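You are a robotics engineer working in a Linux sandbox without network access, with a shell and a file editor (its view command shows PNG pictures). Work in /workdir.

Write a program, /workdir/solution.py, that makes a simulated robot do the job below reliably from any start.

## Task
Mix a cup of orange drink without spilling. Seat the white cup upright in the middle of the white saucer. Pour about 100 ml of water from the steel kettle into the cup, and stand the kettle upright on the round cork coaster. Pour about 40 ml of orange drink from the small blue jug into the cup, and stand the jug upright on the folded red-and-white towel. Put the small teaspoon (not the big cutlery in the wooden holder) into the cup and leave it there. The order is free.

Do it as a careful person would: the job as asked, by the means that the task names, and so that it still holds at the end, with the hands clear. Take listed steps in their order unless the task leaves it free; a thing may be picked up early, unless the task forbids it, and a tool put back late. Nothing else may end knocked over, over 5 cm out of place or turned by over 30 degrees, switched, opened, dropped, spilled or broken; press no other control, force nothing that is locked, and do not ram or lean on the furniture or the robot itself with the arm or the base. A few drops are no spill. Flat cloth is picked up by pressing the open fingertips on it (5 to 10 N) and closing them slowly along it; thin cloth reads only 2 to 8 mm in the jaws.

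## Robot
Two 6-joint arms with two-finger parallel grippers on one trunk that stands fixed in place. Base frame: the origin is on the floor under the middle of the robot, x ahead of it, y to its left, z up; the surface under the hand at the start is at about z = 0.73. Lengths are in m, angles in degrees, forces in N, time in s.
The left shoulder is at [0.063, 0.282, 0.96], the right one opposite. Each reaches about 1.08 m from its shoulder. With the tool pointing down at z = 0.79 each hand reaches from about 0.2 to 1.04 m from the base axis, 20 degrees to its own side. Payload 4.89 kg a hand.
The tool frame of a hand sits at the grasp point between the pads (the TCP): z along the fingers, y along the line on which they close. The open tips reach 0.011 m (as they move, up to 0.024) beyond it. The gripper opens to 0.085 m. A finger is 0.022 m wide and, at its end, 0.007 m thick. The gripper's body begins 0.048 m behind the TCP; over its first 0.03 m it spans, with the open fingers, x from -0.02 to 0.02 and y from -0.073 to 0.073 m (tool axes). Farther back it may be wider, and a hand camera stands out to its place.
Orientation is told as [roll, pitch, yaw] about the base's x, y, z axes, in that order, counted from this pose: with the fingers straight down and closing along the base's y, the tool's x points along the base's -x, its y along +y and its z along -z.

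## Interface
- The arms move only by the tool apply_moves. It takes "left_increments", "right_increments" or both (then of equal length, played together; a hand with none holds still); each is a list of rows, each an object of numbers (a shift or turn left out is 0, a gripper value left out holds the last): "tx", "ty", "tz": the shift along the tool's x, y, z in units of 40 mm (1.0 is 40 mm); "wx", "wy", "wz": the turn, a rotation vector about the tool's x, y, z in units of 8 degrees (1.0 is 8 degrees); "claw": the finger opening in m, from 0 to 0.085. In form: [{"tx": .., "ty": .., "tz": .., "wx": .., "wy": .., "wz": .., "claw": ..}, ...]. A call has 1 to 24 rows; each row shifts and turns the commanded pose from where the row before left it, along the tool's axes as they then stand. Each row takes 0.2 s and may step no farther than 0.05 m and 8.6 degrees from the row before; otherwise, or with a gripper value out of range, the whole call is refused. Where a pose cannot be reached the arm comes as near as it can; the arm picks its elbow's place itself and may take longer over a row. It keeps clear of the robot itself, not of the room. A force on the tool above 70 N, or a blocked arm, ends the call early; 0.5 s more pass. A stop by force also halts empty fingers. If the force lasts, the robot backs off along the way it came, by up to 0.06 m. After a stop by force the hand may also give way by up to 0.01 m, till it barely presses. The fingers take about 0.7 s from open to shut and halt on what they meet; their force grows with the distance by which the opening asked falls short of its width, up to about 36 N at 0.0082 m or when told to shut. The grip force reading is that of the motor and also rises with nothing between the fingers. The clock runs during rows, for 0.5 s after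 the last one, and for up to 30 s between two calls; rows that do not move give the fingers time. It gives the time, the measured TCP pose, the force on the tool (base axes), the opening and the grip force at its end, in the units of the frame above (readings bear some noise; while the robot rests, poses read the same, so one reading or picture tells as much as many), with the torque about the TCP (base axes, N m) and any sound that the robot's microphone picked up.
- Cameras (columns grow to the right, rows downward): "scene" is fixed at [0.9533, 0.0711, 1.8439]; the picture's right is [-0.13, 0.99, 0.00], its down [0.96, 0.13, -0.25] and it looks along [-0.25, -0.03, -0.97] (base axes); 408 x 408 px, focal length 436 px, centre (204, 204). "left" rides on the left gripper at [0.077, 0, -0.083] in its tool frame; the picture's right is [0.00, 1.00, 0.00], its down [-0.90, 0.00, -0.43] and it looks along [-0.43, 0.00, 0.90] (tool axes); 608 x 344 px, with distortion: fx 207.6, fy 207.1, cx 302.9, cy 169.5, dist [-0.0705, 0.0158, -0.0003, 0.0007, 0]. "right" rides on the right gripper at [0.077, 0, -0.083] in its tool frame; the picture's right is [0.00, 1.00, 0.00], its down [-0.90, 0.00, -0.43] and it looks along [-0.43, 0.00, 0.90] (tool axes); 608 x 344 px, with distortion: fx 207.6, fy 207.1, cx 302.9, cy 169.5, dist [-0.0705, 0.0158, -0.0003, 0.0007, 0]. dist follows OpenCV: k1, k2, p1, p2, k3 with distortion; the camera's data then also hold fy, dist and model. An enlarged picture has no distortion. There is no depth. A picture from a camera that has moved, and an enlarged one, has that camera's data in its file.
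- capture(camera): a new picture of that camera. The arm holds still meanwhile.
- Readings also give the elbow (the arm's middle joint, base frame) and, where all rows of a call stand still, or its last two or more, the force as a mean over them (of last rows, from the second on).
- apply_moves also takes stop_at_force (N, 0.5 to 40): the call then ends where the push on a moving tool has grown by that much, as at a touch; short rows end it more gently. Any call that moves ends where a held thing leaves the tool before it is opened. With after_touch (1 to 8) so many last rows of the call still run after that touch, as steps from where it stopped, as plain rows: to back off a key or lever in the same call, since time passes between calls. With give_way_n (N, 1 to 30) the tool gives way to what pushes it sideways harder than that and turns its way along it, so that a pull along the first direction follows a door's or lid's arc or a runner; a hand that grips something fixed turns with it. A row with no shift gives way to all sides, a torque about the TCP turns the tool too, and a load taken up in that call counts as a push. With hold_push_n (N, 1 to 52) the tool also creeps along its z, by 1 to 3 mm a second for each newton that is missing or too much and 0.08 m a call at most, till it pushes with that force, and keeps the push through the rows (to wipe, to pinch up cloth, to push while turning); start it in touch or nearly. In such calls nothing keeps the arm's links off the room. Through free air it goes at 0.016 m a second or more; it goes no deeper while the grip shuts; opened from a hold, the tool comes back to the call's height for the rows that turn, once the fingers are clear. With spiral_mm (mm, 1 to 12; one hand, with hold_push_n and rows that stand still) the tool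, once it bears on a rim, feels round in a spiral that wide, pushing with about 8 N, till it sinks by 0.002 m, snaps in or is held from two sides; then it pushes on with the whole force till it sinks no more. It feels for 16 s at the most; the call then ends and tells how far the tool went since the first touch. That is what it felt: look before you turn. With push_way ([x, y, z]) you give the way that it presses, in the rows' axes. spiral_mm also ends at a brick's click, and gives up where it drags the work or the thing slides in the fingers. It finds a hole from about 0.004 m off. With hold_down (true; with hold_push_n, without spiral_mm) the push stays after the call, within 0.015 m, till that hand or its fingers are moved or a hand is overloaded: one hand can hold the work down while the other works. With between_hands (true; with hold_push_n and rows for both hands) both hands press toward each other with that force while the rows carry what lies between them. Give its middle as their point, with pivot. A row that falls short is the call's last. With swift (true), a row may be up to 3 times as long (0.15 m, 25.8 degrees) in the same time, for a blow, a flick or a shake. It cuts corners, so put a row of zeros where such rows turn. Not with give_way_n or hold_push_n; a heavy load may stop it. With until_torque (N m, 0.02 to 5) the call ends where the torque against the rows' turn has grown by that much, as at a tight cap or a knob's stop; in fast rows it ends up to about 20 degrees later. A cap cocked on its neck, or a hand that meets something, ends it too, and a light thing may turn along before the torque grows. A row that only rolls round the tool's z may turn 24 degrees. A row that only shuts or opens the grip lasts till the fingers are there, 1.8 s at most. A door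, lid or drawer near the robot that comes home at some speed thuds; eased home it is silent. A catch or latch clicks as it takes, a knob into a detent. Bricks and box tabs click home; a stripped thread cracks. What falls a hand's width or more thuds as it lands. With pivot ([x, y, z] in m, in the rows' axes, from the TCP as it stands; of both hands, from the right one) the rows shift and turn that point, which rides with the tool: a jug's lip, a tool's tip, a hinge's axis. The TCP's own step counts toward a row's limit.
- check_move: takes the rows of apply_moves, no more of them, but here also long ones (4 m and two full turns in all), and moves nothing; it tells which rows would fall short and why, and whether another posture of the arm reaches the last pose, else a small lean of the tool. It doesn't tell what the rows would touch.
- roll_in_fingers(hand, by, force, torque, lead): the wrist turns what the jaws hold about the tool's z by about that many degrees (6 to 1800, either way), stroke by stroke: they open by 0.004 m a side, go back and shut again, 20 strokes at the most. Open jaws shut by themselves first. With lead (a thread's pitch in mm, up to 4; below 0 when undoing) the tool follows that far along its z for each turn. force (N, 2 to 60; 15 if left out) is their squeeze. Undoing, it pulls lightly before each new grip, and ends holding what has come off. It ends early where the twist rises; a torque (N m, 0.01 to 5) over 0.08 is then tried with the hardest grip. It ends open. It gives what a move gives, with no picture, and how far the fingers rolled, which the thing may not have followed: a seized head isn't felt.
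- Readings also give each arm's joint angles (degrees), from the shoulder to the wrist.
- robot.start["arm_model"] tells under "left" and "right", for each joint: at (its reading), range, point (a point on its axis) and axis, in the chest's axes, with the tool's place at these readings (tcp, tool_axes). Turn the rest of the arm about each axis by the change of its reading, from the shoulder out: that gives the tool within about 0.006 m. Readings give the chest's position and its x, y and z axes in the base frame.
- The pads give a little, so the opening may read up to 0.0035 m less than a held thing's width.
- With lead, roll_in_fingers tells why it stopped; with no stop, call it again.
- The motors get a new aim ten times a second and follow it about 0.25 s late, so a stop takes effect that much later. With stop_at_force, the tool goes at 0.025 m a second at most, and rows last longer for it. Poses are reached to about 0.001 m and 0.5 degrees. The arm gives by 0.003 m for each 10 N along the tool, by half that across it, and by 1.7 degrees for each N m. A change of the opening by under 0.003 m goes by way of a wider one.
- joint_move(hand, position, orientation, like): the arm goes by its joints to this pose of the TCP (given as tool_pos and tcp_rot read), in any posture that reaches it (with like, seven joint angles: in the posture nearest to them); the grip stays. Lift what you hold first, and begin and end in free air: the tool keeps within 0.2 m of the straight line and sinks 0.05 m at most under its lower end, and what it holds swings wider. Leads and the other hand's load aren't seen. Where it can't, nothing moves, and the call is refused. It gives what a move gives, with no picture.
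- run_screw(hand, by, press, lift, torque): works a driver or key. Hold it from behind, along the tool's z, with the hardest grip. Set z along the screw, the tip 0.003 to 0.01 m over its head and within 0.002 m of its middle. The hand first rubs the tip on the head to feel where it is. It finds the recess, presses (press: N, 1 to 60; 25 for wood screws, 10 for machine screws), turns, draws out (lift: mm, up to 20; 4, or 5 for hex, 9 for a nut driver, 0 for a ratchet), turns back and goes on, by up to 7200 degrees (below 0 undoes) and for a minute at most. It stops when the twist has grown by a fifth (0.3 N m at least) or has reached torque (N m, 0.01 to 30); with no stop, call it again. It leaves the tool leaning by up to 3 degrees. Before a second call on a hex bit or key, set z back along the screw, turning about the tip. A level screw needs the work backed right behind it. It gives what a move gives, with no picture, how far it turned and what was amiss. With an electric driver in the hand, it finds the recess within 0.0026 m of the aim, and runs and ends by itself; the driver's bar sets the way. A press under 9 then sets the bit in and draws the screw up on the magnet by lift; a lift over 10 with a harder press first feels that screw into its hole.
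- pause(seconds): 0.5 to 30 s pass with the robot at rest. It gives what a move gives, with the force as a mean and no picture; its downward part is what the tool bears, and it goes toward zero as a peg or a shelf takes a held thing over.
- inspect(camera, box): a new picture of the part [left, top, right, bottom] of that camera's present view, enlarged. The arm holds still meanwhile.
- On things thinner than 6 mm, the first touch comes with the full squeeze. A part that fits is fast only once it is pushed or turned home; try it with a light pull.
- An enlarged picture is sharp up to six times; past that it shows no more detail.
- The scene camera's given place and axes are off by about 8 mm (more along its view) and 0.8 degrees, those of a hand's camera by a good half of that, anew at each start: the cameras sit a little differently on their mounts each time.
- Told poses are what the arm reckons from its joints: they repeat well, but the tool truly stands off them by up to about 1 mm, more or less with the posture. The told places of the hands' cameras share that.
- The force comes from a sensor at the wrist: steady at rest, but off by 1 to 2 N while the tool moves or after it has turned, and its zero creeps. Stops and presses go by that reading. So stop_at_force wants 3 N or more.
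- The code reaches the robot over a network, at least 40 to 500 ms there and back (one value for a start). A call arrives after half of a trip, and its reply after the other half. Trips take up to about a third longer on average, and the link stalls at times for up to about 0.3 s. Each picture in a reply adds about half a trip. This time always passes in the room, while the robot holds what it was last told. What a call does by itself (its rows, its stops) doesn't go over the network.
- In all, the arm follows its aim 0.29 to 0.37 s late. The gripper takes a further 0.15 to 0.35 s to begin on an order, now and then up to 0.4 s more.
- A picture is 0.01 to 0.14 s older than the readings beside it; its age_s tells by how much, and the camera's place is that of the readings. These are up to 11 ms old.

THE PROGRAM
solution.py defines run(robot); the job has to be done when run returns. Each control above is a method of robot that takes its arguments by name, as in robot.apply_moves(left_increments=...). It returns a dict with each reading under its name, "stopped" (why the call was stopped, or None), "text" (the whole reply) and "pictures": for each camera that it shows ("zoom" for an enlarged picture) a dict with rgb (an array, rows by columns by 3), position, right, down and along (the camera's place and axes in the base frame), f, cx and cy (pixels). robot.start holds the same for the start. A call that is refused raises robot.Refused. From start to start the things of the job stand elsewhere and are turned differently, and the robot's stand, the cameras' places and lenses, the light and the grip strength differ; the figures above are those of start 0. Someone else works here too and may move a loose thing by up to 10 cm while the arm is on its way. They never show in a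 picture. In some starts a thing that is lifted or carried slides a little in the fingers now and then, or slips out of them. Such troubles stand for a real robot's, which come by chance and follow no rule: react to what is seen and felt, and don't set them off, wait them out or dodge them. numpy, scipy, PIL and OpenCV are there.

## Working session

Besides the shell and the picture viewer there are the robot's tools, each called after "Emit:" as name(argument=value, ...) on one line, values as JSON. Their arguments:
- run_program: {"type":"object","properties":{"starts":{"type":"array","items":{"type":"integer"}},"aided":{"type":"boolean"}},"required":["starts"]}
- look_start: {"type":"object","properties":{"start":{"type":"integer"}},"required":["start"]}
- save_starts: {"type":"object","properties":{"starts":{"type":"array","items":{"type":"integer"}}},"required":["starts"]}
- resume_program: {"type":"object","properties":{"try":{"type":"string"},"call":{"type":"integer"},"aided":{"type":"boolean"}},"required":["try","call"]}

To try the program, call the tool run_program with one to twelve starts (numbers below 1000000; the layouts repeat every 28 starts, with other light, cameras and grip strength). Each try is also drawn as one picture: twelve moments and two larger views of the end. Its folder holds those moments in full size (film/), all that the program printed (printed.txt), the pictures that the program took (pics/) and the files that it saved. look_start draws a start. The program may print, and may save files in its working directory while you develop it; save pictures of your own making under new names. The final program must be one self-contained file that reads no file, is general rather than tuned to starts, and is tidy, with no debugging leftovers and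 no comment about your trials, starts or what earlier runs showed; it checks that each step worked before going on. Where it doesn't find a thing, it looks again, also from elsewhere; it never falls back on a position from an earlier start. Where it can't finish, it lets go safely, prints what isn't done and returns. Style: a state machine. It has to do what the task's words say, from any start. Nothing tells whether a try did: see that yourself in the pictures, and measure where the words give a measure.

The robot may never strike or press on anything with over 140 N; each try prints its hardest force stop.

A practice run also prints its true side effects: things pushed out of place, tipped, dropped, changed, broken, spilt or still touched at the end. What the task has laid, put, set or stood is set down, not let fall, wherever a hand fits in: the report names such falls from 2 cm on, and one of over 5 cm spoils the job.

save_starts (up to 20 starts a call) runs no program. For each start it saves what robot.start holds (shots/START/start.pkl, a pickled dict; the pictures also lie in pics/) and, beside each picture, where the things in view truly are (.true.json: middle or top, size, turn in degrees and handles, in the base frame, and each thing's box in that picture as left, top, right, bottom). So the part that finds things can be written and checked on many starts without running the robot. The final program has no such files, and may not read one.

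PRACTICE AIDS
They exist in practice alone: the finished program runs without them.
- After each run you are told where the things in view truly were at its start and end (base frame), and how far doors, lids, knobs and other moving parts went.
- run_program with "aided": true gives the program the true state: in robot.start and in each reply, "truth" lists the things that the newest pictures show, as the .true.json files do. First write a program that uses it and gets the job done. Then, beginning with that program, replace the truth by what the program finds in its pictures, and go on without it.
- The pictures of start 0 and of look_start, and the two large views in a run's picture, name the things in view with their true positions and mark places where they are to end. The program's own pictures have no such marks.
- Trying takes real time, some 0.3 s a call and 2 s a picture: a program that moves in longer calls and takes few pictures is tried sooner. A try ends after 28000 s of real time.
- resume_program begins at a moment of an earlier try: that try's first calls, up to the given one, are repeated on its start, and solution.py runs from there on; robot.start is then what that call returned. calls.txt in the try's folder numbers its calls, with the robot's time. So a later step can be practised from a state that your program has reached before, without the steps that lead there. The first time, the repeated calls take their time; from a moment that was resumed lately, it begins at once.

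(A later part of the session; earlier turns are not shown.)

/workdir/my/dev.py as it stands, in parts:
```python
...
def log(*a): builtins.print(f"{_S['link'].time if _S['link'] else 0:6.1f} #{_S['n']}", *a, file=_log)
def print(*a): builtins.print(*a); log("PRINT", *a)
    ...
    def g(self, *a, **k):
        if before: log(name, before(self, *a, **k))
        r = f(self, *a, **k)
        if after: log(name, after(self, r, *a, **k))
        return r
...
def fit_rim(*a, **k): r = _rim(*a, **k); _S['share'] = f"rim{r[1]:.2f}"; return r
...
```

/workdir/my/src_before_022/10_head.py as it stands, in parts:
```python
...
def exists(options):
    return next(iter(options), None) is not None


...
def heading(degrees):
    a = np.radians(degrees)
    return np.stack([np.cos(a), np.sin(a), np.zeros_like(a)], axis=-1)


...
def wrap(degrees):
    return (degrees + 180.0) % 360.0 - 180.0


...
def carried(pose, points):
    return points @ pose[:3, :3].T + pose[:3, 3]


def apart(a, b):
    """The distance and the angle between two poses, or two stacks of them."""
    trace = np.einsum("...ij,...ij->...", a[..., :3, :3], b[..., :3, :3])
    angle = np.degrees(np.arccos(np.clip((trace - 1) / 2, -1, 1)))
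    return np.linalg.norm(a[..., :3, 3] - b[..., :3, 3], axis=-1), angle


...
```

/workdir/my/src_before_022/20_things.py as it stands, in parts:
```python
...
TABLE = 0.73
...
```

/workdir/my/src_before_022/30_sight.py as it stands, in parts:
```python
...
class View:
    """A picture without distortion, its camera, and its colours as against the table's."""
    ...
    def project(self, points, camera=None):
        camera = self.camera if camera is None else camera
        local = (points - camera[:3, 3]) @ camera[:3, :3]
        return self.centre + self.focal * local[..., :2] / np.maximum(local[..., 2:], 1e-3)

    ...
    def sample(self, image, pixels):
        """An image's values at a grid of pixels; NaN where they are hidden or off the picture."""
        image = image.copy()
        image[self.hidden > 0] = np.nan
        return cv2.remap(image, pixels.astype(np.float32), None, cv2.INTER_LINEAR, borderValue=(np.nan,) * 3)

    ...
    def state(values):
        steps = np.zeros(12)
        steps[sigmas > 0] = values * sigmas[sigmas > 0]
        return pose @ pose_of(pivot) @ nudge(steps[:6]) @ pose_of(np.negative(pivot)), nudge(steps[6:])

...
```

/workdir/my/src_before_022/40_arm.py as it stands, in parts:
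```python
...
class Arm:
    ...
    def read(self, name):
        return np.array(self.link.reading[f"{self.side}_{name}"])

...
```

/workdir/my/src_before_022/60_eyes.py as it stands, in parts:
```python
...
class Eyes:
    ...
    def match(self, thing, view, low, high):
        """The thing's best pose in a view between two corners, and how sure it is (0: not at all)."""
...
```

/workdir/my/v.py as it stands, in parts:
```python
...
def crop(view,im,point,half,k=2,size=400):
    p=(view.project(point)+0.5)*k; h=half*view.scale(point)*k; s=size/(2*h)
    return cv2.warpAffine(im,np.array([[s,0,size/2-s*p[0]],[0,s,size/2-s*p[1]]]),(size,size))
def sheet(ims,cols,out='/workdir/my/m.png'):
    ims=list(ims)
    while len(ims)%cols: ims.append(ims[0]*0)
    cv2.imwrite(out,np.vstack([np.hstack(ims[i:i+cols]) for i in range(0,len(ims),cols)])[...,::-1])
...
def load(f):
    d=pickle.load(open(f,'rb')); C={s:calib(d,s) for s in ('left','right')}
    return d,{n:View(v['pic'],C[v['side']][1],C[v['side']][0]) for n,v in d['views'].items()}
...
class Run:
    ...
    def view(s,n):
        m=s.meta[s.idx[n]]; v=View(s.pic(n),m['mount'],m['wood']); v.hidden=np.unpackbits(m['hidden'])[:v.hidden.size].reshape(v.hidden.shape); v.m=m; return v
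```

View /workdir/runs/022_start73/film.png

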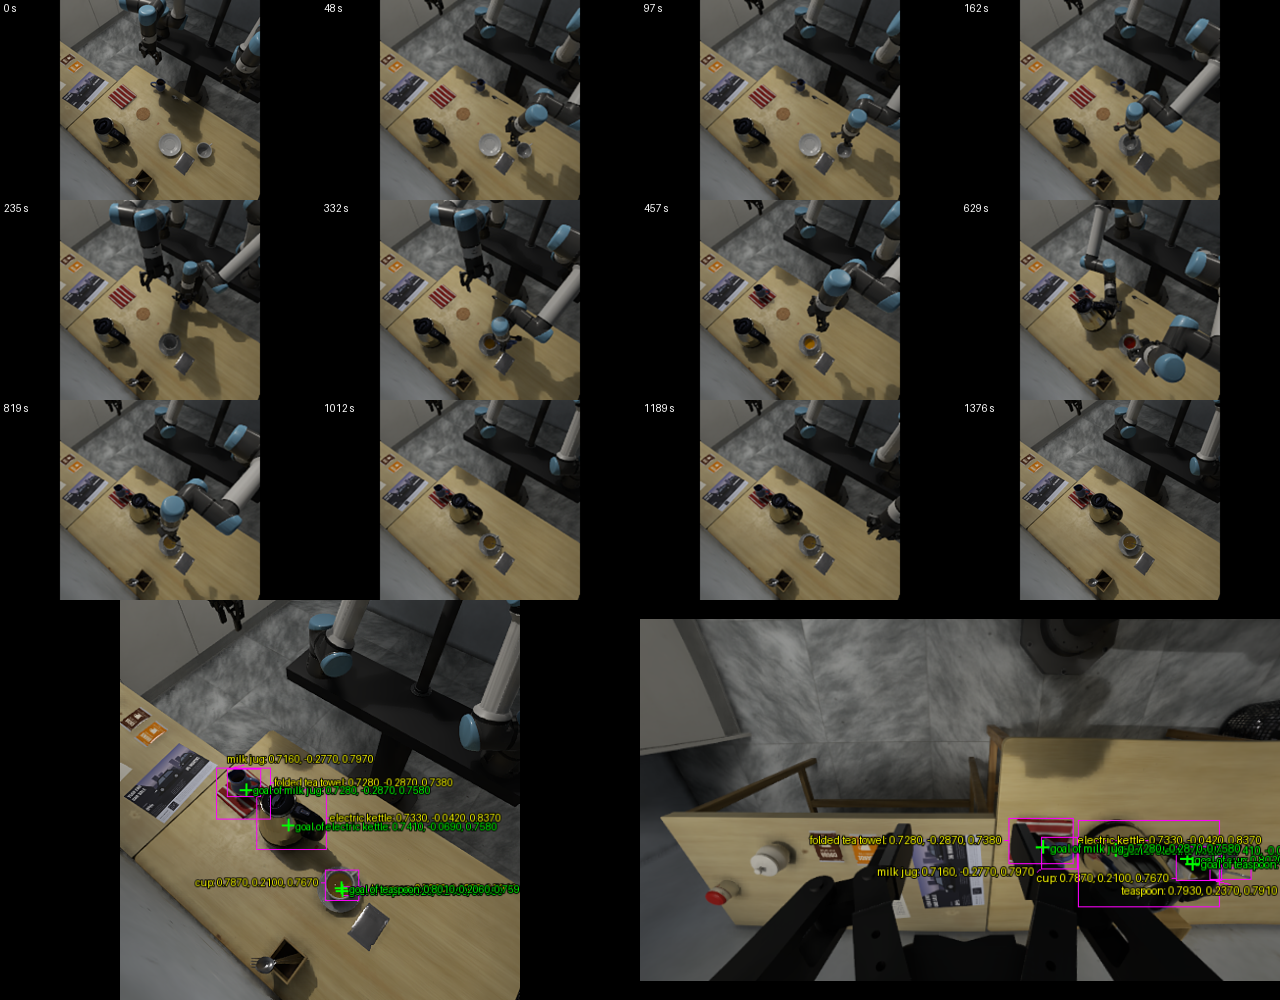

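```bash
cd /workdir && cat my/v.py; sed -n 247,256p runs/022_start73/log.txt | cut -c1-170; echo; grep -n "add_spoon ====" runs/022_start60/log.txt; awk '/add_spoon ====/{f=1} f' runs/022_start60/log.txt | cut -c1-170
```

```text
import sys,pickle,glob,time
for f in ('10_head','20_things','30_sight'): exec(open(f'/workdir/src/{f}.py').read())
cup,saucer,coaster,towel,jug,kettle,spoon=Cup(),Saucer(),Coaster(),Towel(),Jug(),Kettle(),Spoon()
TN={'cup':('cup',0.015),'saucer':('saucer',0),'coaster':('coaster',0),'towel':('folded tea towel',0),'jug':('milk jug',0.0198),'kettle':('electric kettle',0.0365),'teaspoon':('teaspoon',0)}
def true_pose(tr,th):
    n,o=TN[th.name]; t=tr[n]; c=np.array(t.get('centre',t.get('top')))-o*heading(t['yaw']); c[2]=TABLE
    return standing(c,t['yaw'])
def draw(view,th,pose,im=None,col=(0,255,0),k=2):
    if im is None: im=cv2.resize(np.clip(view.colour*140,0,255).astype(np.uint8),None,fx=k,fy=k,interpolation=cv2.INTER_CUBIC)
    pts,_=outline(view,th.parts,pose)
    for p in view.project(carried(pose,pts)): cv2.circle(im,tuple(((p+0.5)*k-0.5).round().astype(int).tolist()),1,col,-1)
    return im
def crop(view,im,point,half,k=2,size=400):
    p=(view.project(point)+0.5)*k; h=half*view.scale(point)*k; s=size/(2*h)
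    return cv2.warpAffine(im,np.array([[s,0,size/2-s*p[0]],[0,s,size/2-s*p[1]]]),(size,size))
def sheet(ims,cols,out='/workdir/my/m.png'):
    ims=list(ims)
    while len(ims)%cols: ims.append(ims[0]*0)
    cv2.imwrite(out,np.vstack([np.hstack(ims[i:i+cols]) for i in range(0,len(ims),cols)])[...,::-1])
def calib(d,side,keys=None):
    wood=wood_colour([v['pic'] for n,v in d['views'].items() if n.startswith('survey_'+side)][0])
    vs=[View(v['pic'],np.eye(4),wood) for n,v in d['views'].items() if n.startswith('cal_'+side)]
    P=true_pose(d['truth'],saucer)
    p,m,s=fit(saucer,vs,P,(0.02,0.02,0,0,0,0),ON_MOUNT,spans=(0.015,0.008,0.004,0.002))
    return wood,m,p,s,len(vs)
np.set_printoptions(precision=2,suppress=True,linewidth=150)
def rectify(view,pose,e1,e2,r1,r2,res=0.00025,grid=0.01,origin=(0,0,0),gain=140,gamma=1.0):
    a=np.arange(r1[0],r1[1],res); b=np.arange(r2[1],r2[0],-res); A,B=np.meshgrid(a,b)
    P=carried(pose,(np.array(origin)+A[...,None]*e1+B[...,None]*e2).reshape(-1,3)).reshape(*A.shape,3)
    im=np.clip(cv2.remap(view.colour,view.project(P).astype(np.float32),None,cv2.INTER_LINEAR)**gamma*gain,0,255).astype(np.uint8); ov=im.copy()
    for g in np.arange(math.ceil(r1[0]/grid),r1[1]/grid):
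        x=int(round((g*grid-r1[0])/res)); cv2.line(ov,(x,0),(x,len(b)),(0,255,0),1); cv2.putText(im,str(int(g*grid*1000)),(x+2,12),0,0.35,(255,255,0),1)
    for g in np.arange(math.ceil(r2[0]/grid),r2[1]/grid):
        y=int(round((r2[1]-g*grid)/res)); cv2.line(ov,(0,y),(len(a),y),(0,255,0),1); cv2.putText(im,str(int(g*grid*1000)),(2,y-2),0,0.35,(255,255,0),1)
    return cv2.addWeighted(im,0.75,ov,0.25,0)
def hcat(ims):
    H=max(i.shape[0] for i in ims); return np.hstack([np.pad(i,((0,H-i.shape[0]),(0,0),(0,0))) for i in ims])
def vcat(ims):
    W=max(i.shape[1] for i in ims); return np.vstack([np.pad(i,((0,0),(0,W-i.shape[1]),(0,0))) for i in ims])
def save(im,out='/workdir/my/m.png'): cv2.imwrite(out,im[...,::-1])
def load(f):
    d=pickle.load(open(f,'rb')); C={s:calib(d,s) for s in ('left','right')}
    return d,{n:View(v['pic'],C[v['side']][1],C[v['side']][0]) for n,v in d['views'].items()}
import json,os
class Run:
    def __init__(s,d):
        s.d=d if d.startswith('runs') else 'runs/'+d; s.meta=pickle.load(open(s.d+'/views.pkl','rb')); s.files=sorted(glob.glob(s.d+'/pics/*zoom*.png'))
        s.idx={m['n']:i for i,m in enumerate(s.meta)}
    def pic(s,n):
        f=s.files[s.idx[n]]; p=json.load(open(f[:-4]+'.json')); p['rgb']=cv2.imread(f)[...,::-1]; return p
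    def view(s,n):
        m=s.meta[s.idx[n]]; v=View(s.pic(n),m['mount'],m['wood']); v.hidden=np.unpackbits(m['hidden'])[:v.hidden.size].reshape(v.hidden.shape); v.m=m; return v
 763.3 #382 add_spoon ======== real 4675
 773.6 #385 spot True 0.71 rim0.95 cup [0.8   0.204 0.735] y163 t0.0
 778.2 #387 spot True 0.65 0.64 teaspoon [0.488 0.081 0.73 ] y-78 t0.0
 786.8 #390 glance True 0.63 teaspoon [0.488 0.08  0.73 ] y-78 t0.0
 793.4 #392 take left w0.0085 F[0.  0.4 0.4] z[-0. -0. -1.] teaspoon [0.488 0.08  0.73 ] y-78 t0.0
 808.5 #397 lower touch False dz [0.138 0.295 0.151] F[-0.4 -0.3  0.1] w0.0085 teaspoon [0.793 0.241 0.788] y-78 t45.9
 808.5 #397 let_go teaspoon [0.793 0.241 0.788] y-78 t45.9
 819.4 #401 spot True 0.68 rim0.96 cup [0.801 0.205 0.735] y163 t0.0
 819.4 #401 PRINT add_spoon: the teaspoon is not seen in the cup
 819.4 #401 recover ======== real 4799

221: 657.0 #347 add_spoon ======== real 4308
239: 751.6 #383 add_spoon ======== real 4622
 657.0 #347 add_spoon ======== real 4308
 667.0 #350 spot True 0.75 rim0.95 cup [0.787 0.176 0.735] y176 t0.0
 671.6 #352 spot True 0.66 0.74 teaspoon [0.456 0.354 0.73 ] y61 t0.0
 678.4 #355 glance True 0.7 teaspoon [0.456 0.354 0.73 ] y61 t0.0
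 684.6 #357 take left w0.0087 F[ 0.4 -0.1 -0.1] z[-0. -0. -1.] teaspoon [0.456 0.354 0.73 ] y61 t0.0
 687.1 #359 STOP stopped in row 1 (left hand): the held thing left the tool; the commanded pose is now the measured one [[0.4, -0.5, -0.3], [6.1, 7.0, 5.5]]
 687.1 #359 PRINT add_spoon: the teaspoon slipped out of the left hand
 687.1 #359 recover ======== real 4390
 687.1 #359 let_go teaspoon [0.457 0.354 0.765] y61 t0.1
 697.2 #362 survey ======== real 4415
 751.6 #383 survey wall 1.105 missing ['cutlery holder', 'teaspoon']
    cup [0.787 0.176 0.735] y176 t0.0
    jug [ 0.552 -0.304  0.746] y-157 t0.0
    kettle [ 0.752 -0.159  0.736] y120 t0.0
    teaspoon [0.457 0.354 0.765] y61 t0.1
    cutlery holder [1.003 0.209 0.73 ] y87 t0.0
    saucer [0.788 0.178 0.73 ] y-1 t0.0
    towel [ 0.542 -0.304  0.73 ] y52 t0.0
 751.6 #383 add_spoon ======== real 4622
 787.5 #386 spot True 0.73 rim0.96 cup [0.787 0.176 0.735] y176 t0.0
 791.8 #388 spot True 0.53 0.46 teaspoon [0.457 0.344 0.73 ] y82 t0.0
 797.3 #391 glance True 0.47 teaspoon [0.458 0.343 0.73 ] y82 t0.0
 803.5 #393 take left w0.0087 F[-0.9 -0.1 -0.5] z[-0. -0. -1.] teaspoon [0.458 0.343 0.73 ] y82 t0.0
 816.9 #398 STOP stopped in row 12 (left hand): the force on the tool changed by as much as was asked; the commanded pose now lies on the row's line, as far along as the 
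 816.9 #398 lower touch True dz [-0.881 -0.078  7.284] F[-0.2 -0.3 -0.2] w0.0087 teaspoon [0.781 0.139 0.795] y82 t45.7
 816.9 #398 let_go teaspoon [0.781 0.139 0.795] y82 t45.7
 826.5 #402 spot True 0.73 rim0.98 cup [0.786 0.177 0.735] y176 t0.0
 826.5 #402 verify ======== real 4774
 828.9 #404 spot True 0.74 rim0.98 cup [0.787 0.177 0.735] y176 t0.0
 828.9 #404 spot True 0.54 0.97 saucer [0.788 0.179 0.73 ] y-0 t0.0
 838.6 #407 spot True 0.86 0.76 kettle [ 0.752 -0.159  0.736] y120 t0.0
 838.6 #407 spot False 0.13 0.0 coaster [ 0.752 -0.156  0.73 ] y-3 t0.0
 842.6 #409 spot True 0.94 0.85 jug [ 0.551 -0.305  0.746] y-156 t0.0
 842.6 #409 spot True 0.64 0.39 towel [ 0.542 -0.306  0.73 ] y53 t0.0
 842.6 #409 finish ======== real 4809
```

```bash
cd /workdir && cat > my/hs.py <<'EOF'
exec(open('/workdir/my/v.py').read())
r=Run('022_start73')
ims=[]
for n in (385,401):
    v=r.view(n); P=v.m['poses']['cup'][0]
    im=np.clip(v.colour*140,0,255).astype(np.uint8)
    ims.append(crop(v,im,P[:3,3]+0.06*Z,0.1,k=1,size=500))
r=Run('022_start60')
for n in (388,391):
    v=r.view(n); P=v.m['poses']['teaspoon'][0]
    im=np.clip(v.colour*140,0,255).astype(np.uint8)
    ims.append(crop(v,im,P[:3,3]*[1,1,0]+TABLE*Z,0.11,k=1,size=500))
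sheet(ims,2)
EOF
python my/hs.py
```

```text
(no output)
```

View /workdir/my/m.png

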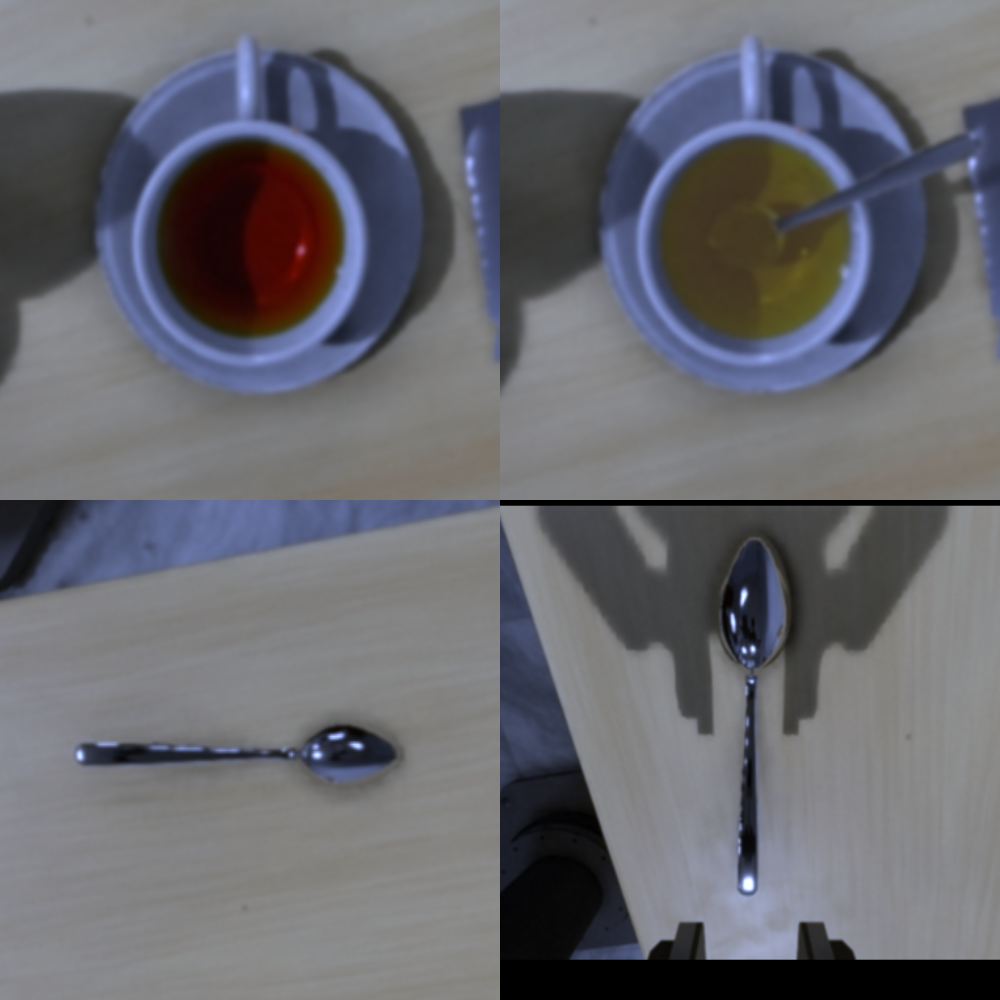

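```bash
cd /workdir && cat > my/hs2.py <<'EOF'
exec(open('/workdir/my/v.py').read())
import re
pairs=[]
for d in sorted(glob.glob('runs/01[5-9]_*')+glob.glob('runs/02*')):
    if not os.path.exists(d+'/log.txt') or not os.path.exists(d+'/views.pkl'): continue
    L=open(d+'/log.txt').read().split('\n'); state=None; seq=[]; inn=False
    for l in L:
        m=re.match(r'\s*[\d.]+ #(\d+) (\w+) (.*)',l)
        if not m: continue
        n,w,rest=int(m[1]),m[2],m[3]
        if '=====' in rest: state=w
        if state=='add_spoon' and w=='let_go' and 'teaspoon' in rest: inn=True
        if state in('add_spoon','verify') and w=='spot' and rest.startswith('True') and ' cup ' in rest: seq.append((n,inn,state))
    if len(seq)<2: continue
    try:
        r=Run(d); vs=[(r.view(n),i,s) for n,i,s in seq[:4]]
    except Exception as e: print(d,'err',e); continue
    out=[]
    for v,i,s in vs:
        P=v.m['poses']['cup'][0]; P2,_=fit_rim(v,P,0.01)
        out.append((v,P2,i))
    pairs.append((d,out))
print(len(pairs))
# keep small rectified data only
data=[]
for d,out in pairs:
    data.append((d,[(dict(colour=v.colour,hidden=v.hidden,camera=v.camera,focal=v.focal,centre=v.centre),P,i) for v,P,i in out]))
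pickle.dump(data,open('my/spoon_pairs.pkl','wb'))
EOF
time python my/hs2.py; ls -la my/spoon_pairs.pkl; df -h . | tail -1; nproc
```

```text
36
-rw-r--r-- 1 agent agent 306351358 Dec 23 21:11 my/spoon_pairs.pkl
/dev/vda        252G  4.7G   77G   6% /
2
real	1m3.544s
user	0m5.730s
sys	0m56.972s
```

```bash
cd /workdir && cat > my/hs3.py <<'EOF'
exec(open('/workdir/my/v.py').read())
data=pickle.load(open('my/spoon_pairs.pkl','rb'))
def mk(d):
    v=View.__new__(View); v.__dict__.update(d); v.light=v.colour[...,0]; return v
def old(before, after, pose):
    slope = np.linspace(0, 0.026, 14)[:, None, None]
    points = carried(pose, heading(np.arange(0, 360, 1.5)) * (0.048 + slope) + Z * (0.068 + slope))
    change = np.abs(np.subtract(*(view.sample(np.log(view.colour + 0.05), view.project(points))
                                  for view in (before, after)))).max(-1)
    streaks = np.median(np.nan_to_num(change), axis=0)
    return (streaks - np.maximum(np.roll(streaks, 10), np.roll(streaks, -10))).max()
def new(before, after, pose, lo=-0.02, hi=0.036, q=None):
    slope = np.linspace(lo, hi, 24)[:, None, None]
    points = carried(pose, heading(np.arange(0, 360, 1.5)) * (0.048 + slope) + Z * (0.068 + slope))
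    change = np.subtract(*(view.sample(np.log(view.colour + 0.05), view.project(points)) for view in (before, after)))
    ridge = np.minimum(*(np.abs(change - np.roll(change, side, axis=1)).max(-1) for side in (12, -12)))
    ridge=np.minimum(np.nan_to_num(ridge),0.5)
    return (ridge.mean(0) if q is None else np.percentile(ridge,q,axis=0)).max()
for d,seq in data:
    s=''
    for (a,Pa,ia),(b,Pb,ib) in zip(seq,seq[1:]):
        A,B=mk(a),mk(b); same=apart(A.camera,B.camera)[0]
        s+=f" | {'POS' if ib and not ia else 'neg'} {same*1000:3.0f}mm {old(A,B,Pb):.2f} {new(A,B,Pb):.2f} {new(A,B,Pb,q=50):.2f}"
    print(d[5:],s)
EOF
python my/hs3.py
```

```text
016_start5  | neg   3mm 1.07 0.48 0.50
017_start0  | neg  46mm 1.32 0.41 0.50 | neg   1mm 0.06 0.09 0.04
017_start12  | neg   2mm 0.31 0.36 0.50 | neg   2mm 0.08 0.10 0.07
017_start2  | neg   1mm 0.59 0.45 0.50 | neg   1mm 0.23 0.14 0.07
017_start6  | neg   3mm 1.03 0.46 0.50 | neg   1mm 0.04 0.11 0.10
020_start11  | POS   3mm 0.83 0.42 0.50 | neg   2mm 0.03 0.08 0.07
020_start14  | POS   3mm 0.27 0.40 0.50 | neg   2mm 0.03 0.06 0.04
020_start16  | POS   3mm 1.05 0.49 0.50 | neg   2mm 0.07 0.10 0.08
020_start19  | POS   2mm 1.17 0.50 0.50 | neg   2mm 0.12 0.11 0.11
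020_start21  | neg   2mm 0.78 0.42 0.50 | neg   1mm 0.03 0.03 0.03 | neg   2mm 0.12 0.07 0.08
020_start3  | neg   0mm 0.51 0.35 0.44 | neg   1mm 0.04 0.06 0.06 | neg   1mm 0.03 0.06 0.05
020_start7  | POS   4mm 0.42 0.33 0.39 | neg   1mm 0.06 0.04 0.04
020_start8  | POS   4mm 1.10 0.48 0.50 | neg   1mm 0.03 0.06 0.05
020_start9  | POS   3mm 0.47 0.46 0.50 | neg   1mm 0.16 0.12 0.09
021_start28  | POS   1mm 1.26 0.48 0.50 | neg   2mm 0.12 0.11 0.11
021_start29  | POS   2mm 0.53 0.48 0.50 | neg   2mm 0.07 0.07 0.07
021_start30  | POS   0mm 0.42 0.42 0.50 | neg   2mm 0.10 0.10 0.07
021_start40  | POS   2mm 1.02 0.48 0.50 | neg   2mm 0.06 0.05 0.05
021_start41  | POS   4mm 0.32 0.26 0.27 | neg   1mm 0.03 0.04 0.03
021_start48  | POS   2mm 1.35 0.49 0.50 | neg   3mm 0.24 0.18 0.19
021_start49  | neg   2mm 0.03 0.20 0.10 | POS   2mm 0.36 0.40 0.50 | neg   3mm 0.03 0.07 0.05
021_start51  | POS   4mm 0.35 0.44 0.50 | neg   1mm 0.17 0.14 0.12
021_start52  | POS   4mm 0.96 0.45 0.50 | neg   2mm 0.04 0.06 0.05
021_start53  | POS   3mm 0.45 0.43 0.49 | neg   1mm 0.08 0.07 0.06
022_start60  | neg   3mm 0.04 0.10 0.05 | POS   2mm 1.06 0.42 0.50 | neg   2mm 0.09 0.08 0.07
022_start61  | POS   1mm 0.76 0.47 0.50 | neg   3mm 0.10 0.10 0.10
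022_start62  | POS   3mm 0.91 0.48 0.50 | neg   1mm 0.08 0.10 0.08
022_start66  | POS   3mm 0.86 0.40 0.50 | neg   1mm 0.07 0.08 0.06
022_start69  | POS   2mm 0.43 0.29 0.33 | neg   2mm 0.04 0.07 0.05
022_start71  | POS   1mm 1.25 0.46 0.50 | neg   0mm 0.05 0.05 0.04
022_start73  | POS   3mm 0.20 0.34 0.44 | neg   8mm 0.15 0.08 0.05 | neg   2mm 0.05 0.07 0.05
022_start76  | POS   2mm 1.36 0.48 0.50 | neg   1mm 0.03 0.05 0.04
022_start78  | POS   1mm 0.24 0.24 0.21 | neg   1mm 0.03 0.06 0.04
022_start80  | POS   1mm 0.84 0.46 0.50 | neg   1mm 0.04 0.07 0.06
022_start82  | POS   3mm 1.24 0.49 0.50 | neg   2mm 0.02 0.05 0.04
022_start83  | POS   1mm 1.08 0.42 0.50 | neg   0mm 0.03 0.04 0.04
```

```bash
cd /workdir && cat > my/hs4.py <<'EOF'
exec(open('/workdir/my/v.py').read())
data=pickle.load(open('my/spoon_pairs.pkl','rb'))
def mk(d):
    v=View.__new__(View); v.__dict__.update(d); v.light=v.colour[...,0]; return v
def new(before, after, pose, pb=None, lo=-0.02, hi=0.036, q=50, skews=(-0.016,-0.008,0,0.008,0.016),side=0.008):
    slope = np.linspace(lo, hi, 24)[:, None, None]
    out=[]
    az=np.arange(0, 360, 1.5)
    for skew in skews:
        def ch(off):
            pts=heading(az) * (0.048 + slope) + Z * (0.068 + slope)+heading(az+90)*(skew*slope/0.036+off)
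            return np.subtract(*(view.sample(np.log(view.colour + 0.05), view.project(carried(p,pts))) for view,p in ((before,pose if pb is None else pb), (after,pose))))
        c=ch(0)
        ridge=np.minimum(*(np.abs(c-ch(o)).max(-1) for o in (side,-side)))
        out.append(np.percentile(np.nan_to_num(ridge),q,axis=0))
    return np.max(out,axis=0)
def two(s):
    k=s.argmax(); far=np.abs(wrap((np.arange(len(s))-k)*1.5))>50
    return f"{s.max():.2f}/{s[far].max():.2f}"
for d,seq in data:
    s=''
    for (a,Pa,ia),(b,Pb,ib) in list(zip(seq,seq[1:]))[:2]:
        A,B=mk(a),mk(b)
        s+=f" | {'POS' if ib and not ia else 'neg'} {two(new(A,B,Pb))} {two(new(A,B,Pb,q=30))}  {two(new(A,B,Pb,q=30,skews=(0,)))}"
    print(d[5:],s)
EOF
python my/hs4.py
```

```text
016_start5  | neg 1.07/0.07 0.87/0.05  0.87/0.04
017_start0  | neg 1.22/0.16 0.59/0.10  0.58/0.08 | neg 0.05/0.02 0.03/0.01  0.03/0.01
017_start12  | neg 0.47/0.03 0.25/0.02  0.25/0.02 | neg 0.08/0.04 0.05/0.02  0.05/0.02
017_start2  | neg 0.63/0.04 0.54/0.02  0.54/0.02 | neg 0.06/0.03 0.03/0.02  0.03/0.01
017_start6  | neg 0.85/0.05 0.67/0.04  0.67/0.03 | neg 0.09/0.04 0.06/0.03  0.06/0.03
020_start11  | POS 0.70/0.12 0.42/0.06  0.42/0.05 | neg 0.06/0.06 0.05/0.04  0.04/0.04
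020_start14  | POS 0.52/0.04 0.32/0.03  0.32/0.03 | neg 0.04/0.03 0.03/0.02  0.03/0.02
020_start16  | POS 1.07/0.11 0.89/0.04  0.89/0.04 | neg 0.07/0.04 0.05/0.03  0.05/0.02
020_start19  | POS 1.16/0.05 0.83/0.02  0.83/0.02 | neg 0.10/0.03 0.08/0.02  0.08/0.02
020_start21  | neg 0.68/0.05 0.43/0.02  0.43/0.02 | neg 0.04/0.03 0.02/0.02  0.02/0.02
020_start3  | neg 0.55/0.06 0.49/0.03  0.18/0.03 | neg 0.04/0.04 0.03/0.03  0.03/0.03
020_start7  | POS 0.34/0.06 0.28/0.04  0.28/0.04 | neg 0.04/0.04 0.04/0.03  0.04/0.02
020_start8  | POS 1.10/0.06 0.93/0.04  0.93/0.04 | neg 0.05/0.05 0.04/0.04  0.04/0.04
020_start9  | POS 0.65/0.05 0.48/0.03  0.48/0.03 | neg 0.09/0.02 0.07/0.02  0.07/0.02
021_start28  | POS 1.20/0.05 0.95/0.03  0.95/0.03 | neg 0.10/0.03 0.05/0.02  0.05/0.02
021_start29  | POS 0.63/0.04 0.52/0.02  0.52/0.02 | neg 0.07/0.03 0.06/0.02  0.06/0.02
021_start30  | POS 0.68/0.03 0.49/0.02  0.49/0.02 | neg 0.10/0.03 0.04/0.02  0.04/0.02
021_start40  | POS 0.96/0.08 0.85/0.05  0.85/0.02 | neg 0.05/0.02 0.03/0.02  0.03/0.01
021_start41  | POS 0.33/0.08 0.20/0.04  0.14/0.04 | neg 0.03/0.03 0.02/0.02  0.02/0.02
021_start48  | POS 1.04/0.05 0.71/0.03  0.71/0.03 | neg 0.22/0.04 0.15/0.03  0.15/0.02
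021_start49  | neg 0.07/0.06 0.04/0.04  0.04/0.03 | POS 0.63/0.08 0.45/0.05  0.45/0.04
021_start51  | POS 0.63/0.05 0.36/0.03  0.36/0.02 | neg 0.11/0.02 0.08/0.02  0.08/0.01
021_start52  | POS 0.80/0.19 0.61/0.06  0.61/0.05 | neg 0.05/0.05 0.03/0.03  0.03/0.02
021_start53  | POS 0.51/0.04 0.40/0.02  0.40/0.02 | neg 0.06/0.02 0.04/0.01  0.04/0.01
022_start60  | neg 0.07/0.04 0.03/0.02  0.03/0.02 | POS 1.13/0.05 0.72/0.03  0.72/0.03
022_start61  | POS 0.80/0.04 0.73/0.03  0.73/0.03 | neg 0.11/0.05 0.08/0.03  0.08/0.03
022_start62  | POS 0.71/0.04 0.47/0.03  0.47/0.03 | neg 0.07/0.04 0.05/0.02  0.05/0.02
022_start66  | POS 0.98/0.09 0.43/0.06  0.41/0.06 | neg 0.06/0.05 0.05/0.04  0.04/0.04
022_start69  | POS 0.33/0.07 0.18/0.05  0.18/0.04 | neg 0.07/0.05 0.04/0.04  0.04/0.04
022_start71  | POS 1.35/0.05 0.73/0.03  0.73/0.02 | neg 0.04/0.02 0.03/0.01  0.03/0.01
022_start73  | POS 0.39/0.05 0.23/0.02  0.23/0.02 | neg 0.06/0.03 0.05/0.02  0.04/0.02
022_start76  | POS 1.26/0.05 0.98/0.03  0.98/0.03 | neg 0.05/0.04 0.03/0.03  0.03/0.02
022_start78  | POS 0.41/0.06 0.20/0.04  0.11/0.04 | neg 0.06/0.06 0.03/0.03  0.03/0.03
022_start80  | POS 0.87/0.15 0.60/0.05  0.60/0.02 | neg 0.06/0.03 0.03/0.02  0.03/0.02
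022_start82  | POS 1.08/0.07 0.86/0.05  0.86/0.04 | neg 0.05/0.04 0.03/0.03  0.03/0.03
022_start83  | POS 1.08/0.05 0.86/0.03  0.46/0.03 | neg 0.04/0.04 0.03/0.02  0.02/0.02
```

```bash
cd /workdir && cat > my/e1.py <<'EOF'
exec(open('/workdir/my/ed.py').read())
EOF
cat my/ed.py; awk '/pour_water ====/{f=1} /add_spoon ====/{f=0} f' runs/022_start66/log.txt | cut -c1-150
```

```text
def sub(f,a,b,cnt=1):
    f=_f(f); s=open(f).read(); assert a in s,(f,a); open(f,'w').write(s.replace(a,b,cnt))
def cut(f,a,b,new):
    f=_f(f); s=open(f).read(); i=s.index(a); j=s.index(b,i) if b else len(s); open(f,'w').write(s[:i]+new+s[j:])
def add(f,new): open(_f(f),'a').write(new)
def _f(f):
    import glob
    return glob.glob(f'/workdir/src/{f}_*.py')[0] if isinstance(f,int) else '/workdir/'+f
 561.9 #229 pour_water ======== real 2480
 566.8 #231 spot True 0.68 0.75 kettle [ 1.017 -0.146  0.73 ] y89 t0.0
 579.2 #234 glance True 0.53 kettle [ 1.017 -0.147  0.73 ] y89 t0.0
 586.5 #236 take right w0.0499 F[ 4.3 -1.   2.1] z[ 0.209 -0.588 -0.781] kettle [ 1.017 -0.147  0.73 ] y89 t0.0
 590.6 #237 let_go kettle [ 1.02  -0.142  0.732] y119 t1.0
 601.4 #241 spot True 0.65 0.79 kettle [ 0.986 -0.154  0.73 ] y101 t0.0
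 621.7 #246 glance True 0.54 kettle [ 0.986 -0.155  0.73 ] y101 t0.0
 630.1 #248 take right w0.0288 F[ 0.7  0.1 -0.8] z[-0. -1. -0.] kettle [ 0.986 -0.155  0.73 ] y101 t0.0
 630.1 #248 best_pour worth -0.06 az -12 len 41 top 0.830
 637.8 #250 find_rim rim0.87 cup [0.804 0.033 0.735] y-132 t0.0
 658.3 #259 track True 0.68 k1 kettle [0.609 0.065 0.809] y166 t20.4 w0.0372 Fz-15.7
 661.9 #261 track True 0.23 k7 kettle [0.609 0.072 0.816] y167 t34.1 w0.0372 Fz-16.2
 666.5 #263 track True 0.74 k1 kettle [0.612 0.081 0.818] y169 t44.6 w0.0343 Fz-16.9
 666.5 #264 find_rim rim0.88 cup [0.804 0.034 0.735] y-132 t0.0
 666.5 #264 dose az -12 eye [0.074 0.274 0.387]
 670.8 #266 gauge 42.9 ml rim0.88
 670.8 #266 tip 5.0
 673.4 #268 track True 0.72 k1 kettle [0.616 0.08  0.819] y169 t44.5 w0.0308 Fz-16.9
 673.4 #269 gauge 43.0 ml rim0.90
 673.4 #269 tip 5.0
 676.9 #271 track True 0.7 k1 kettle [0.609 0.079 0.816] y169 t45.9 w0.0288 Fz-17.3
 676.9 #272 gauge 43.1 ml rim0.88
 676.9 #272 tip 5.0
 680.5 #274 track True 0.73 k1 kettle [0.608 0.076 0.817] y169 t47.3 w0.0279 Fz-16.5
 680.5 #275 gauge 43.1 ml rim0.88
 680.5 #275 tip 5.0
 684.0 #277 track True 0.71 k1 kettle [0.599 0.077 0.819] y168 t51.1 w0.0279 Fz-17.4
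 684.0 #278 gauge 43.0 ml rim0.86
 684.0 #278 tip 4.5
 687.2 #280 track True 0.62 k1 kettle [0.589 0.077 0.825] y163 t56.6 w0.0299 Fz-17.2
 687.2 #281 gauge 43.0 ml rim0.87
 687.2 #281 tip 2.7
 690.9 #283 track True 0.64 k1 kettle [0.594 0.099 0.828] y163 t59.4 w0.0299 Fz-18.1
 690.9 #284 gauge 43.0 ml rim0.88
 690.9 #284 tip 1.7
 694.2 #286 track True 0.67 k1 kettle [0.595 0.095 0.828] y163 t60.8 w0.0297 Fz-17.8
 694.2 #287 gauge 43.0 ml rim0.89
 694.2 #287 tip 1.2
 698.0 #289 track True 0.65 k1 kettle [0.594 0.096 0.83 ] y163 t61.7 w0.0297 Fz-17.3
 698.0 #290 gauge 43.0 ml rim0.91
 698.0 #290 tip 1.1
 701.0 #292 track True 0.69 k1 kettle [0.592 0.094 0.83 ] y164 t62.8 w0.0293 Fz-17.3
 701.0 #293 gauge 43.0 ml rim0.90
 701.0 #293 tip 1.1
 703.8 #295 track True 0.67 k1 kettle [0.593 0.093 0.83 ] y164 t63.7 w0.0288 Fz-17.5
 703.8 #296 gauge 43.1 ml rim0.90
 703.8 #296 tip 1.1
 706.8 #298 track True 0.67 k1 kettle [0.592 0.096 0.833] y164 t64.9 w0.0288 Fz-17.2
 706.8 #299 gauge 43.2 ml rim0.89
 706.8 #299 tip 1.1
 710.1 #301 track True 0.67 k1 kettle [0.601 0.085 0.826] y170 t62.3 w0.0268 Fz-17.4
 710.1 #302 gauge 44.2 ml rim0.88
 710.1 #302 tip 1.1
 714.6 #304 track True 0.6 k1 kettle [0.588 0.074 0.83 ] y170 t62.9 w0.0268 Fz-16.8
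 714.6 #305 gauge 43.7 ml rim0.89
 714.6 #305 tip 1.1
 717.5 #307 track True 0.66 k1 kettle [0.587 0.072 0.831] y170 t64.2 w0.0268 Fz-18.1
 717.5 #308 gauge 43.7 ml rim0.91
 717.5 #308 tip 1.1
 720.5 #310 track True 0.63 k1 kettle [0.587 0.073 0.831] y170 t64.9 w0.0268 Fz-17.5
 720.5 #311 gauge 46.5 ml rim0.90
 720.5 #311 tip 1.0
 723.4 #313 track True 0.63 k1 kettle [0.586 0.071 0.832] y170 t66.1 w0.0268 Fz-17.7
 723.4 #314 gauge 49.0 ml rim0.89
 723.4 #314 tip 1.0
 726.4 #316 track True 0.63 k1 kettle [0.586 0.072 0.835] y170 t67.2 w0.0268 Fz-17.2
 726.4 #317 gauge 61.1 ml rim0.87
 726.4 #317 tip 0.9
 729.3 #319 track True 0.6 k1 kettle [0.587 0.072 0.835] y170 t68.1 w0.0268 Fz-17.3
 729.3 #320 gauge 86.3 ml rim0.86
 729.3 #320 tip 0.6
 732.0 #322 track True 0.6 k1 kettle [0.587 0.073 0.836] y170 t68.7 w0.0268 Fz-17.0
 732.0 #323 gauge 111.2 ml rim0.87
 732.0 #323 tip -8.0
 740.4 #326 gauge 131.1 ml rim0.87
 740.4 #326 tip 2.3
 743.0 #328 track True 0.61 k1 kettle [0.587 0.075 0.831] y170 t63.1 w0.0268 Fz-16.7
 743.0 #329 gauge 131.7 ml rim0.89
 743.0 #329 tip 1.6
 746.1 #331 track True 0.64 k1 kettle [0.586 0.073 0.83 ] y170 t64.7 w0.0268 Fz-17.2
 746.1 #332 gauge 131.6 ml rim0.91
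 746.1 #332 tip 1.0
 748.9 #334 track True 0.63 k1 kettle [0.586 0.072 0.834] y170 t66.0 w0.0268 Fz-16.8
 748.9 #335 gauge 131.9 ml rim0.91
 748.9 #335 tip 0.6
 751.8 #337 track True 0.65 k1 kettle [0.587 0.074 0.834] y170 t66.4 w0.0268 Fz-16.6
 751.8 #338 gauge 131.8 ml rim0.92
 751.8 #338 tip 0.7
 754.5 #340 track True 0.65 k1 kettle [0.586 0.073 0.834] y170 t67.2 w0.0268 Fz-17.0
 754.5 #341 gauge 133.2 ml rim0.90
 754.5 #341 tip 0.6
 757.2 #343 track True 0.61 k1 kettle [0.587 0.072 0.835] y170 t67.9 w0.0268 Fz-17.2
 757.2 #344 gauge 135.0 ml rim0.88
 757.2 #344 tip 0.6
 759.9 #346 track True 0.62 k1 kettle [0.586 0.073 0.835] y170 t68.5 w0.0268 Fz-16.9
 759.9 #347 gauge 139.3 ml rim0.87
 759.9 #347 tip 0.5
 762.6 #349 track True 0.63 k1 kettle [0.587 0.073 0.834] y170 t69.0 w0.0268 Fz-16.1
 762.6 #350 gauge 147.8 ml rim0.87
 762.6 #350 tip -8.0
 769.0 #353 gauge 153.2 ml rim0.88
 772.7 #355 track True 0.19 k7 kettle [0.6   0.079 0.825] y169 t47.3 w0.0268 Fz-16.3
 777.5 #357 track True 0.67 k1 kettle [0.603 0.07  0.821] y168 t34.9 w0.0268 Fz-15.8
 781.3 #359 track True 0.72 k1 kettle [0.605 0.07  0.816] y167 t23.2 w0.0293 Fz-15.8
 781.3 #359 PRINT The cup holds 113 ml of water.
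 781.3 #359 park_kettle ======== real 4389
 781.3 #359 put_down 
 808.1 #369 STOP stopped in row 22 (right hand): the force on the tool changed by as much as was asked; the commanded pose now lies on the row's line,
 808.1 #369 lower touch True dz [-1.966 -3.931 -2.757] F[-1.   0.7 -8.1] w0.0464 kettle [ 0.985 -0.159  0.727] y101 t1.5
 808.1 #369 let_go kettle [ 0.986 -0.155  0.73 ] y101 t0.0
 833.4 #376 spot True 0.71 0.74 kettle [ 0.983 -0.15   0.73 ] y101 t0.0
 833.4 #376 spot False 0.0 0.0 coaster [ 0.738 -0.18   0.73 ] y-9 t0.0
 850.3 #381 glance True 0.56 kettle [ 0.983 -0.15   0.73 ] y101 t0.0
 858.7 #383 take right w0.0288 F[1.2 0.2 0.5] z[-0. -1. -0.] kettle [ 0.983 -0.15   0.73 ] y101 t0.0
 873.6 #389 spot True 0.88 0.66 coaster [ 0.737 -0.178  0.73 ] y7 t0.0
 876.8 #391 track True 0.21 k7 kettle [ 0.733 -0.17   0.783] y100 t1.7 w0.0341 Fz-12.4
 884.9 #393 STOP stopped in row 18 (right hand): the force on the tool changed by as much as was asked; the commanded pose now lies on the row's line,
 884.9 #393 lower touch True dz [-0.563 -1.572  3.336] F[ 0.3  1.1 -8.7] w0.0341 kettle [ 0.737 -0.181  0.739] y100 t0.9
 884.9 #393 let_go kettle [ 0.737 -0.179  0.736] y101 t0.0
 910.9 #400 spot True 0.76 0.73 kettle [ 0.737 -0.185  0.736] y100 t0.0
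 910.9 #400 spot False 0.04 0.0 coaster [ 0.737 -0.179  0.73 ] y-1 t0.0
```

```bash
cd /workdir && cat > my/doses.py <<'EOF'
import glob,re,sys
for d in sorted(sum((glob.glob('runs/'+p+'_*') for p in sys.argv[1:]),[])):
    out=[];g=[];cutf=False;state=None
    for l in open(d+'/log.txt'):
        m=re.match(r'\s*([\d.]+) #(\d+) (\w+) (.*)',l)
        if not m: continue
        t,w,rest=float(m[1]),m[3],m[4]
        if '=====' in rest: state=w
        if w=='dose': out.append(f"\n   {state[5:]}:"); g=[]; firstg=True
        if w=='gauge' and not rest.startswith('None'):
            v=float(rest.split()[0])
            if firstg: out.append(f"start {v:.0f}"); firstg=False
            if cutf: out.append(f"[{' '.join(f'{x:.0f}' for _,x in g[-4:])} => {v:.0f}]"); cutf=False; g=[]
            g.append((t,v))
        if w=='tip' and rest.startswith('-8'): cutf=True
    print(d[5:],' '.join(out))
EOF
python my/doses.py 021 022
```

```text
021_start28 
   drink: start 0 [0 0 0 18 => 24] [24 24 30 35 => 37] 
   water: start 36 [48 70 90 115 => 137]
021_start29 
   drink: start 0 [0 0 0 16 => 20] [20 20 18 32 => 33] [33 32 32 35 => 34] [34 34 34 37 => 35] 
   water: start 35 [64 76 86 105 => 129]
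021_start30 
   drink: start 0 [0 11 18 27 => 36] 
   water: start 33 [95 108 114 123 => 139]
021_start34 
   drink: start 0 [0 0 2 24 => 8] 
   drink: start 25 [25 25 30 36 => 36] [36 36 36 40 => 39] 
   water: start 38 [68 77 87 114 => 136]
021_start40 
   drink: start 0 [0 7 17 31 => 34] [34 34 34 39 => 38] 
   water: start 36 [73 90 105 118 => 137]
021_start41 
021_start46 
   drink: start 0 [16 24 29 34 => 46] 
   water: start 47 [64 79 97 117 => 133] [133 133 133 141 => 134] [134 134 134 142 => 135] [135 135 135 142 => 135]
021_start48 
   drink: start 0 [16 18 25 32 => 40] 
   water: start 40 [76 91 104 121 => 129] [130 130 130 136 => 137]
021_start49 
   drink: start 0 [3 14 22 30 => 37] 
   water: start 37 [42 63 88 111 => 134]
021_start51 
   drink: start 0 [15 21 27 35 => 37] 
   water: start 36 [68 84 99 116 => 130]
021_start52 
   drink: start 0 [0 0 1 18 => 32] [32 32 32 36 => 37]
021_start53 
   drink: start 0 [16 19 24 36 => 43] 
   water: start 42 [43 47 76 102 => 120] [128 129 132 140 => 139]
022_start60 
   drink: start 0 [10 14 21 32 => 32] [32 32 36 39 => 40] 
   water: start 42 [76 98 113 129 => 141]
022_start61 
   drink: start 0 [0 0 7 22 => 31] [30 34 36 42 => 42] 
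   water: start 40 [55 75 97 117 => 132] [137 137 137 144 => 137]
022_start62 
   drink: start 0 [0 9 18 31 => 41] 
   water: start 38 [41 71 96 116 => 143]
022_start66 
   drink: start 0 [6 16 20 32 => 35] [35 35 36 41 => 40] 
   water: start 43 [49 61 86 111 => 131] [133 135 139 148 => 153]
022_start69 
   drink: start 0 [0 7 19 29 => 34] [33 33 36 39 => 39] 
   water: start 38 [82 99 107 128 => 138]
022_start71 
   drink: start 0 [17 24 30 41 => 42] 
   water: start 41 [78 94 110 125 => 147]
022_start73 
   drink: start 0 [0 0 9 23 => 26] [26 26 31 37 => 38] 
   water: start 37 [73 84 105 122 => 143]
022_start76 
   drink: start 0 [19 23 29 36 => 43] 
   water: start 40 [65 90 106 122 => 141]
022_start78 
   drink: start 0 [18 20 26 35 => 44] 
   water: start 43 [85 102 114 135 => 147]
022_start80 
   drink: start 0 [0 6 17 29 => 37] 
   water: start 33 [36 37 68 99 => 119] [118 128 133 142 => 140]
022_start82 
   drink: start 0 [0 3 7 22 => 32] [32 32 32 38 => 39] 
   water: start 37 [68 81 99 117 => 146]
022_start83 
   drink: start 0 [0 0 8 23 => 28] [28 28 33 37 => 40] 
   water: start 39 [45 73 91 111 => 133]
```

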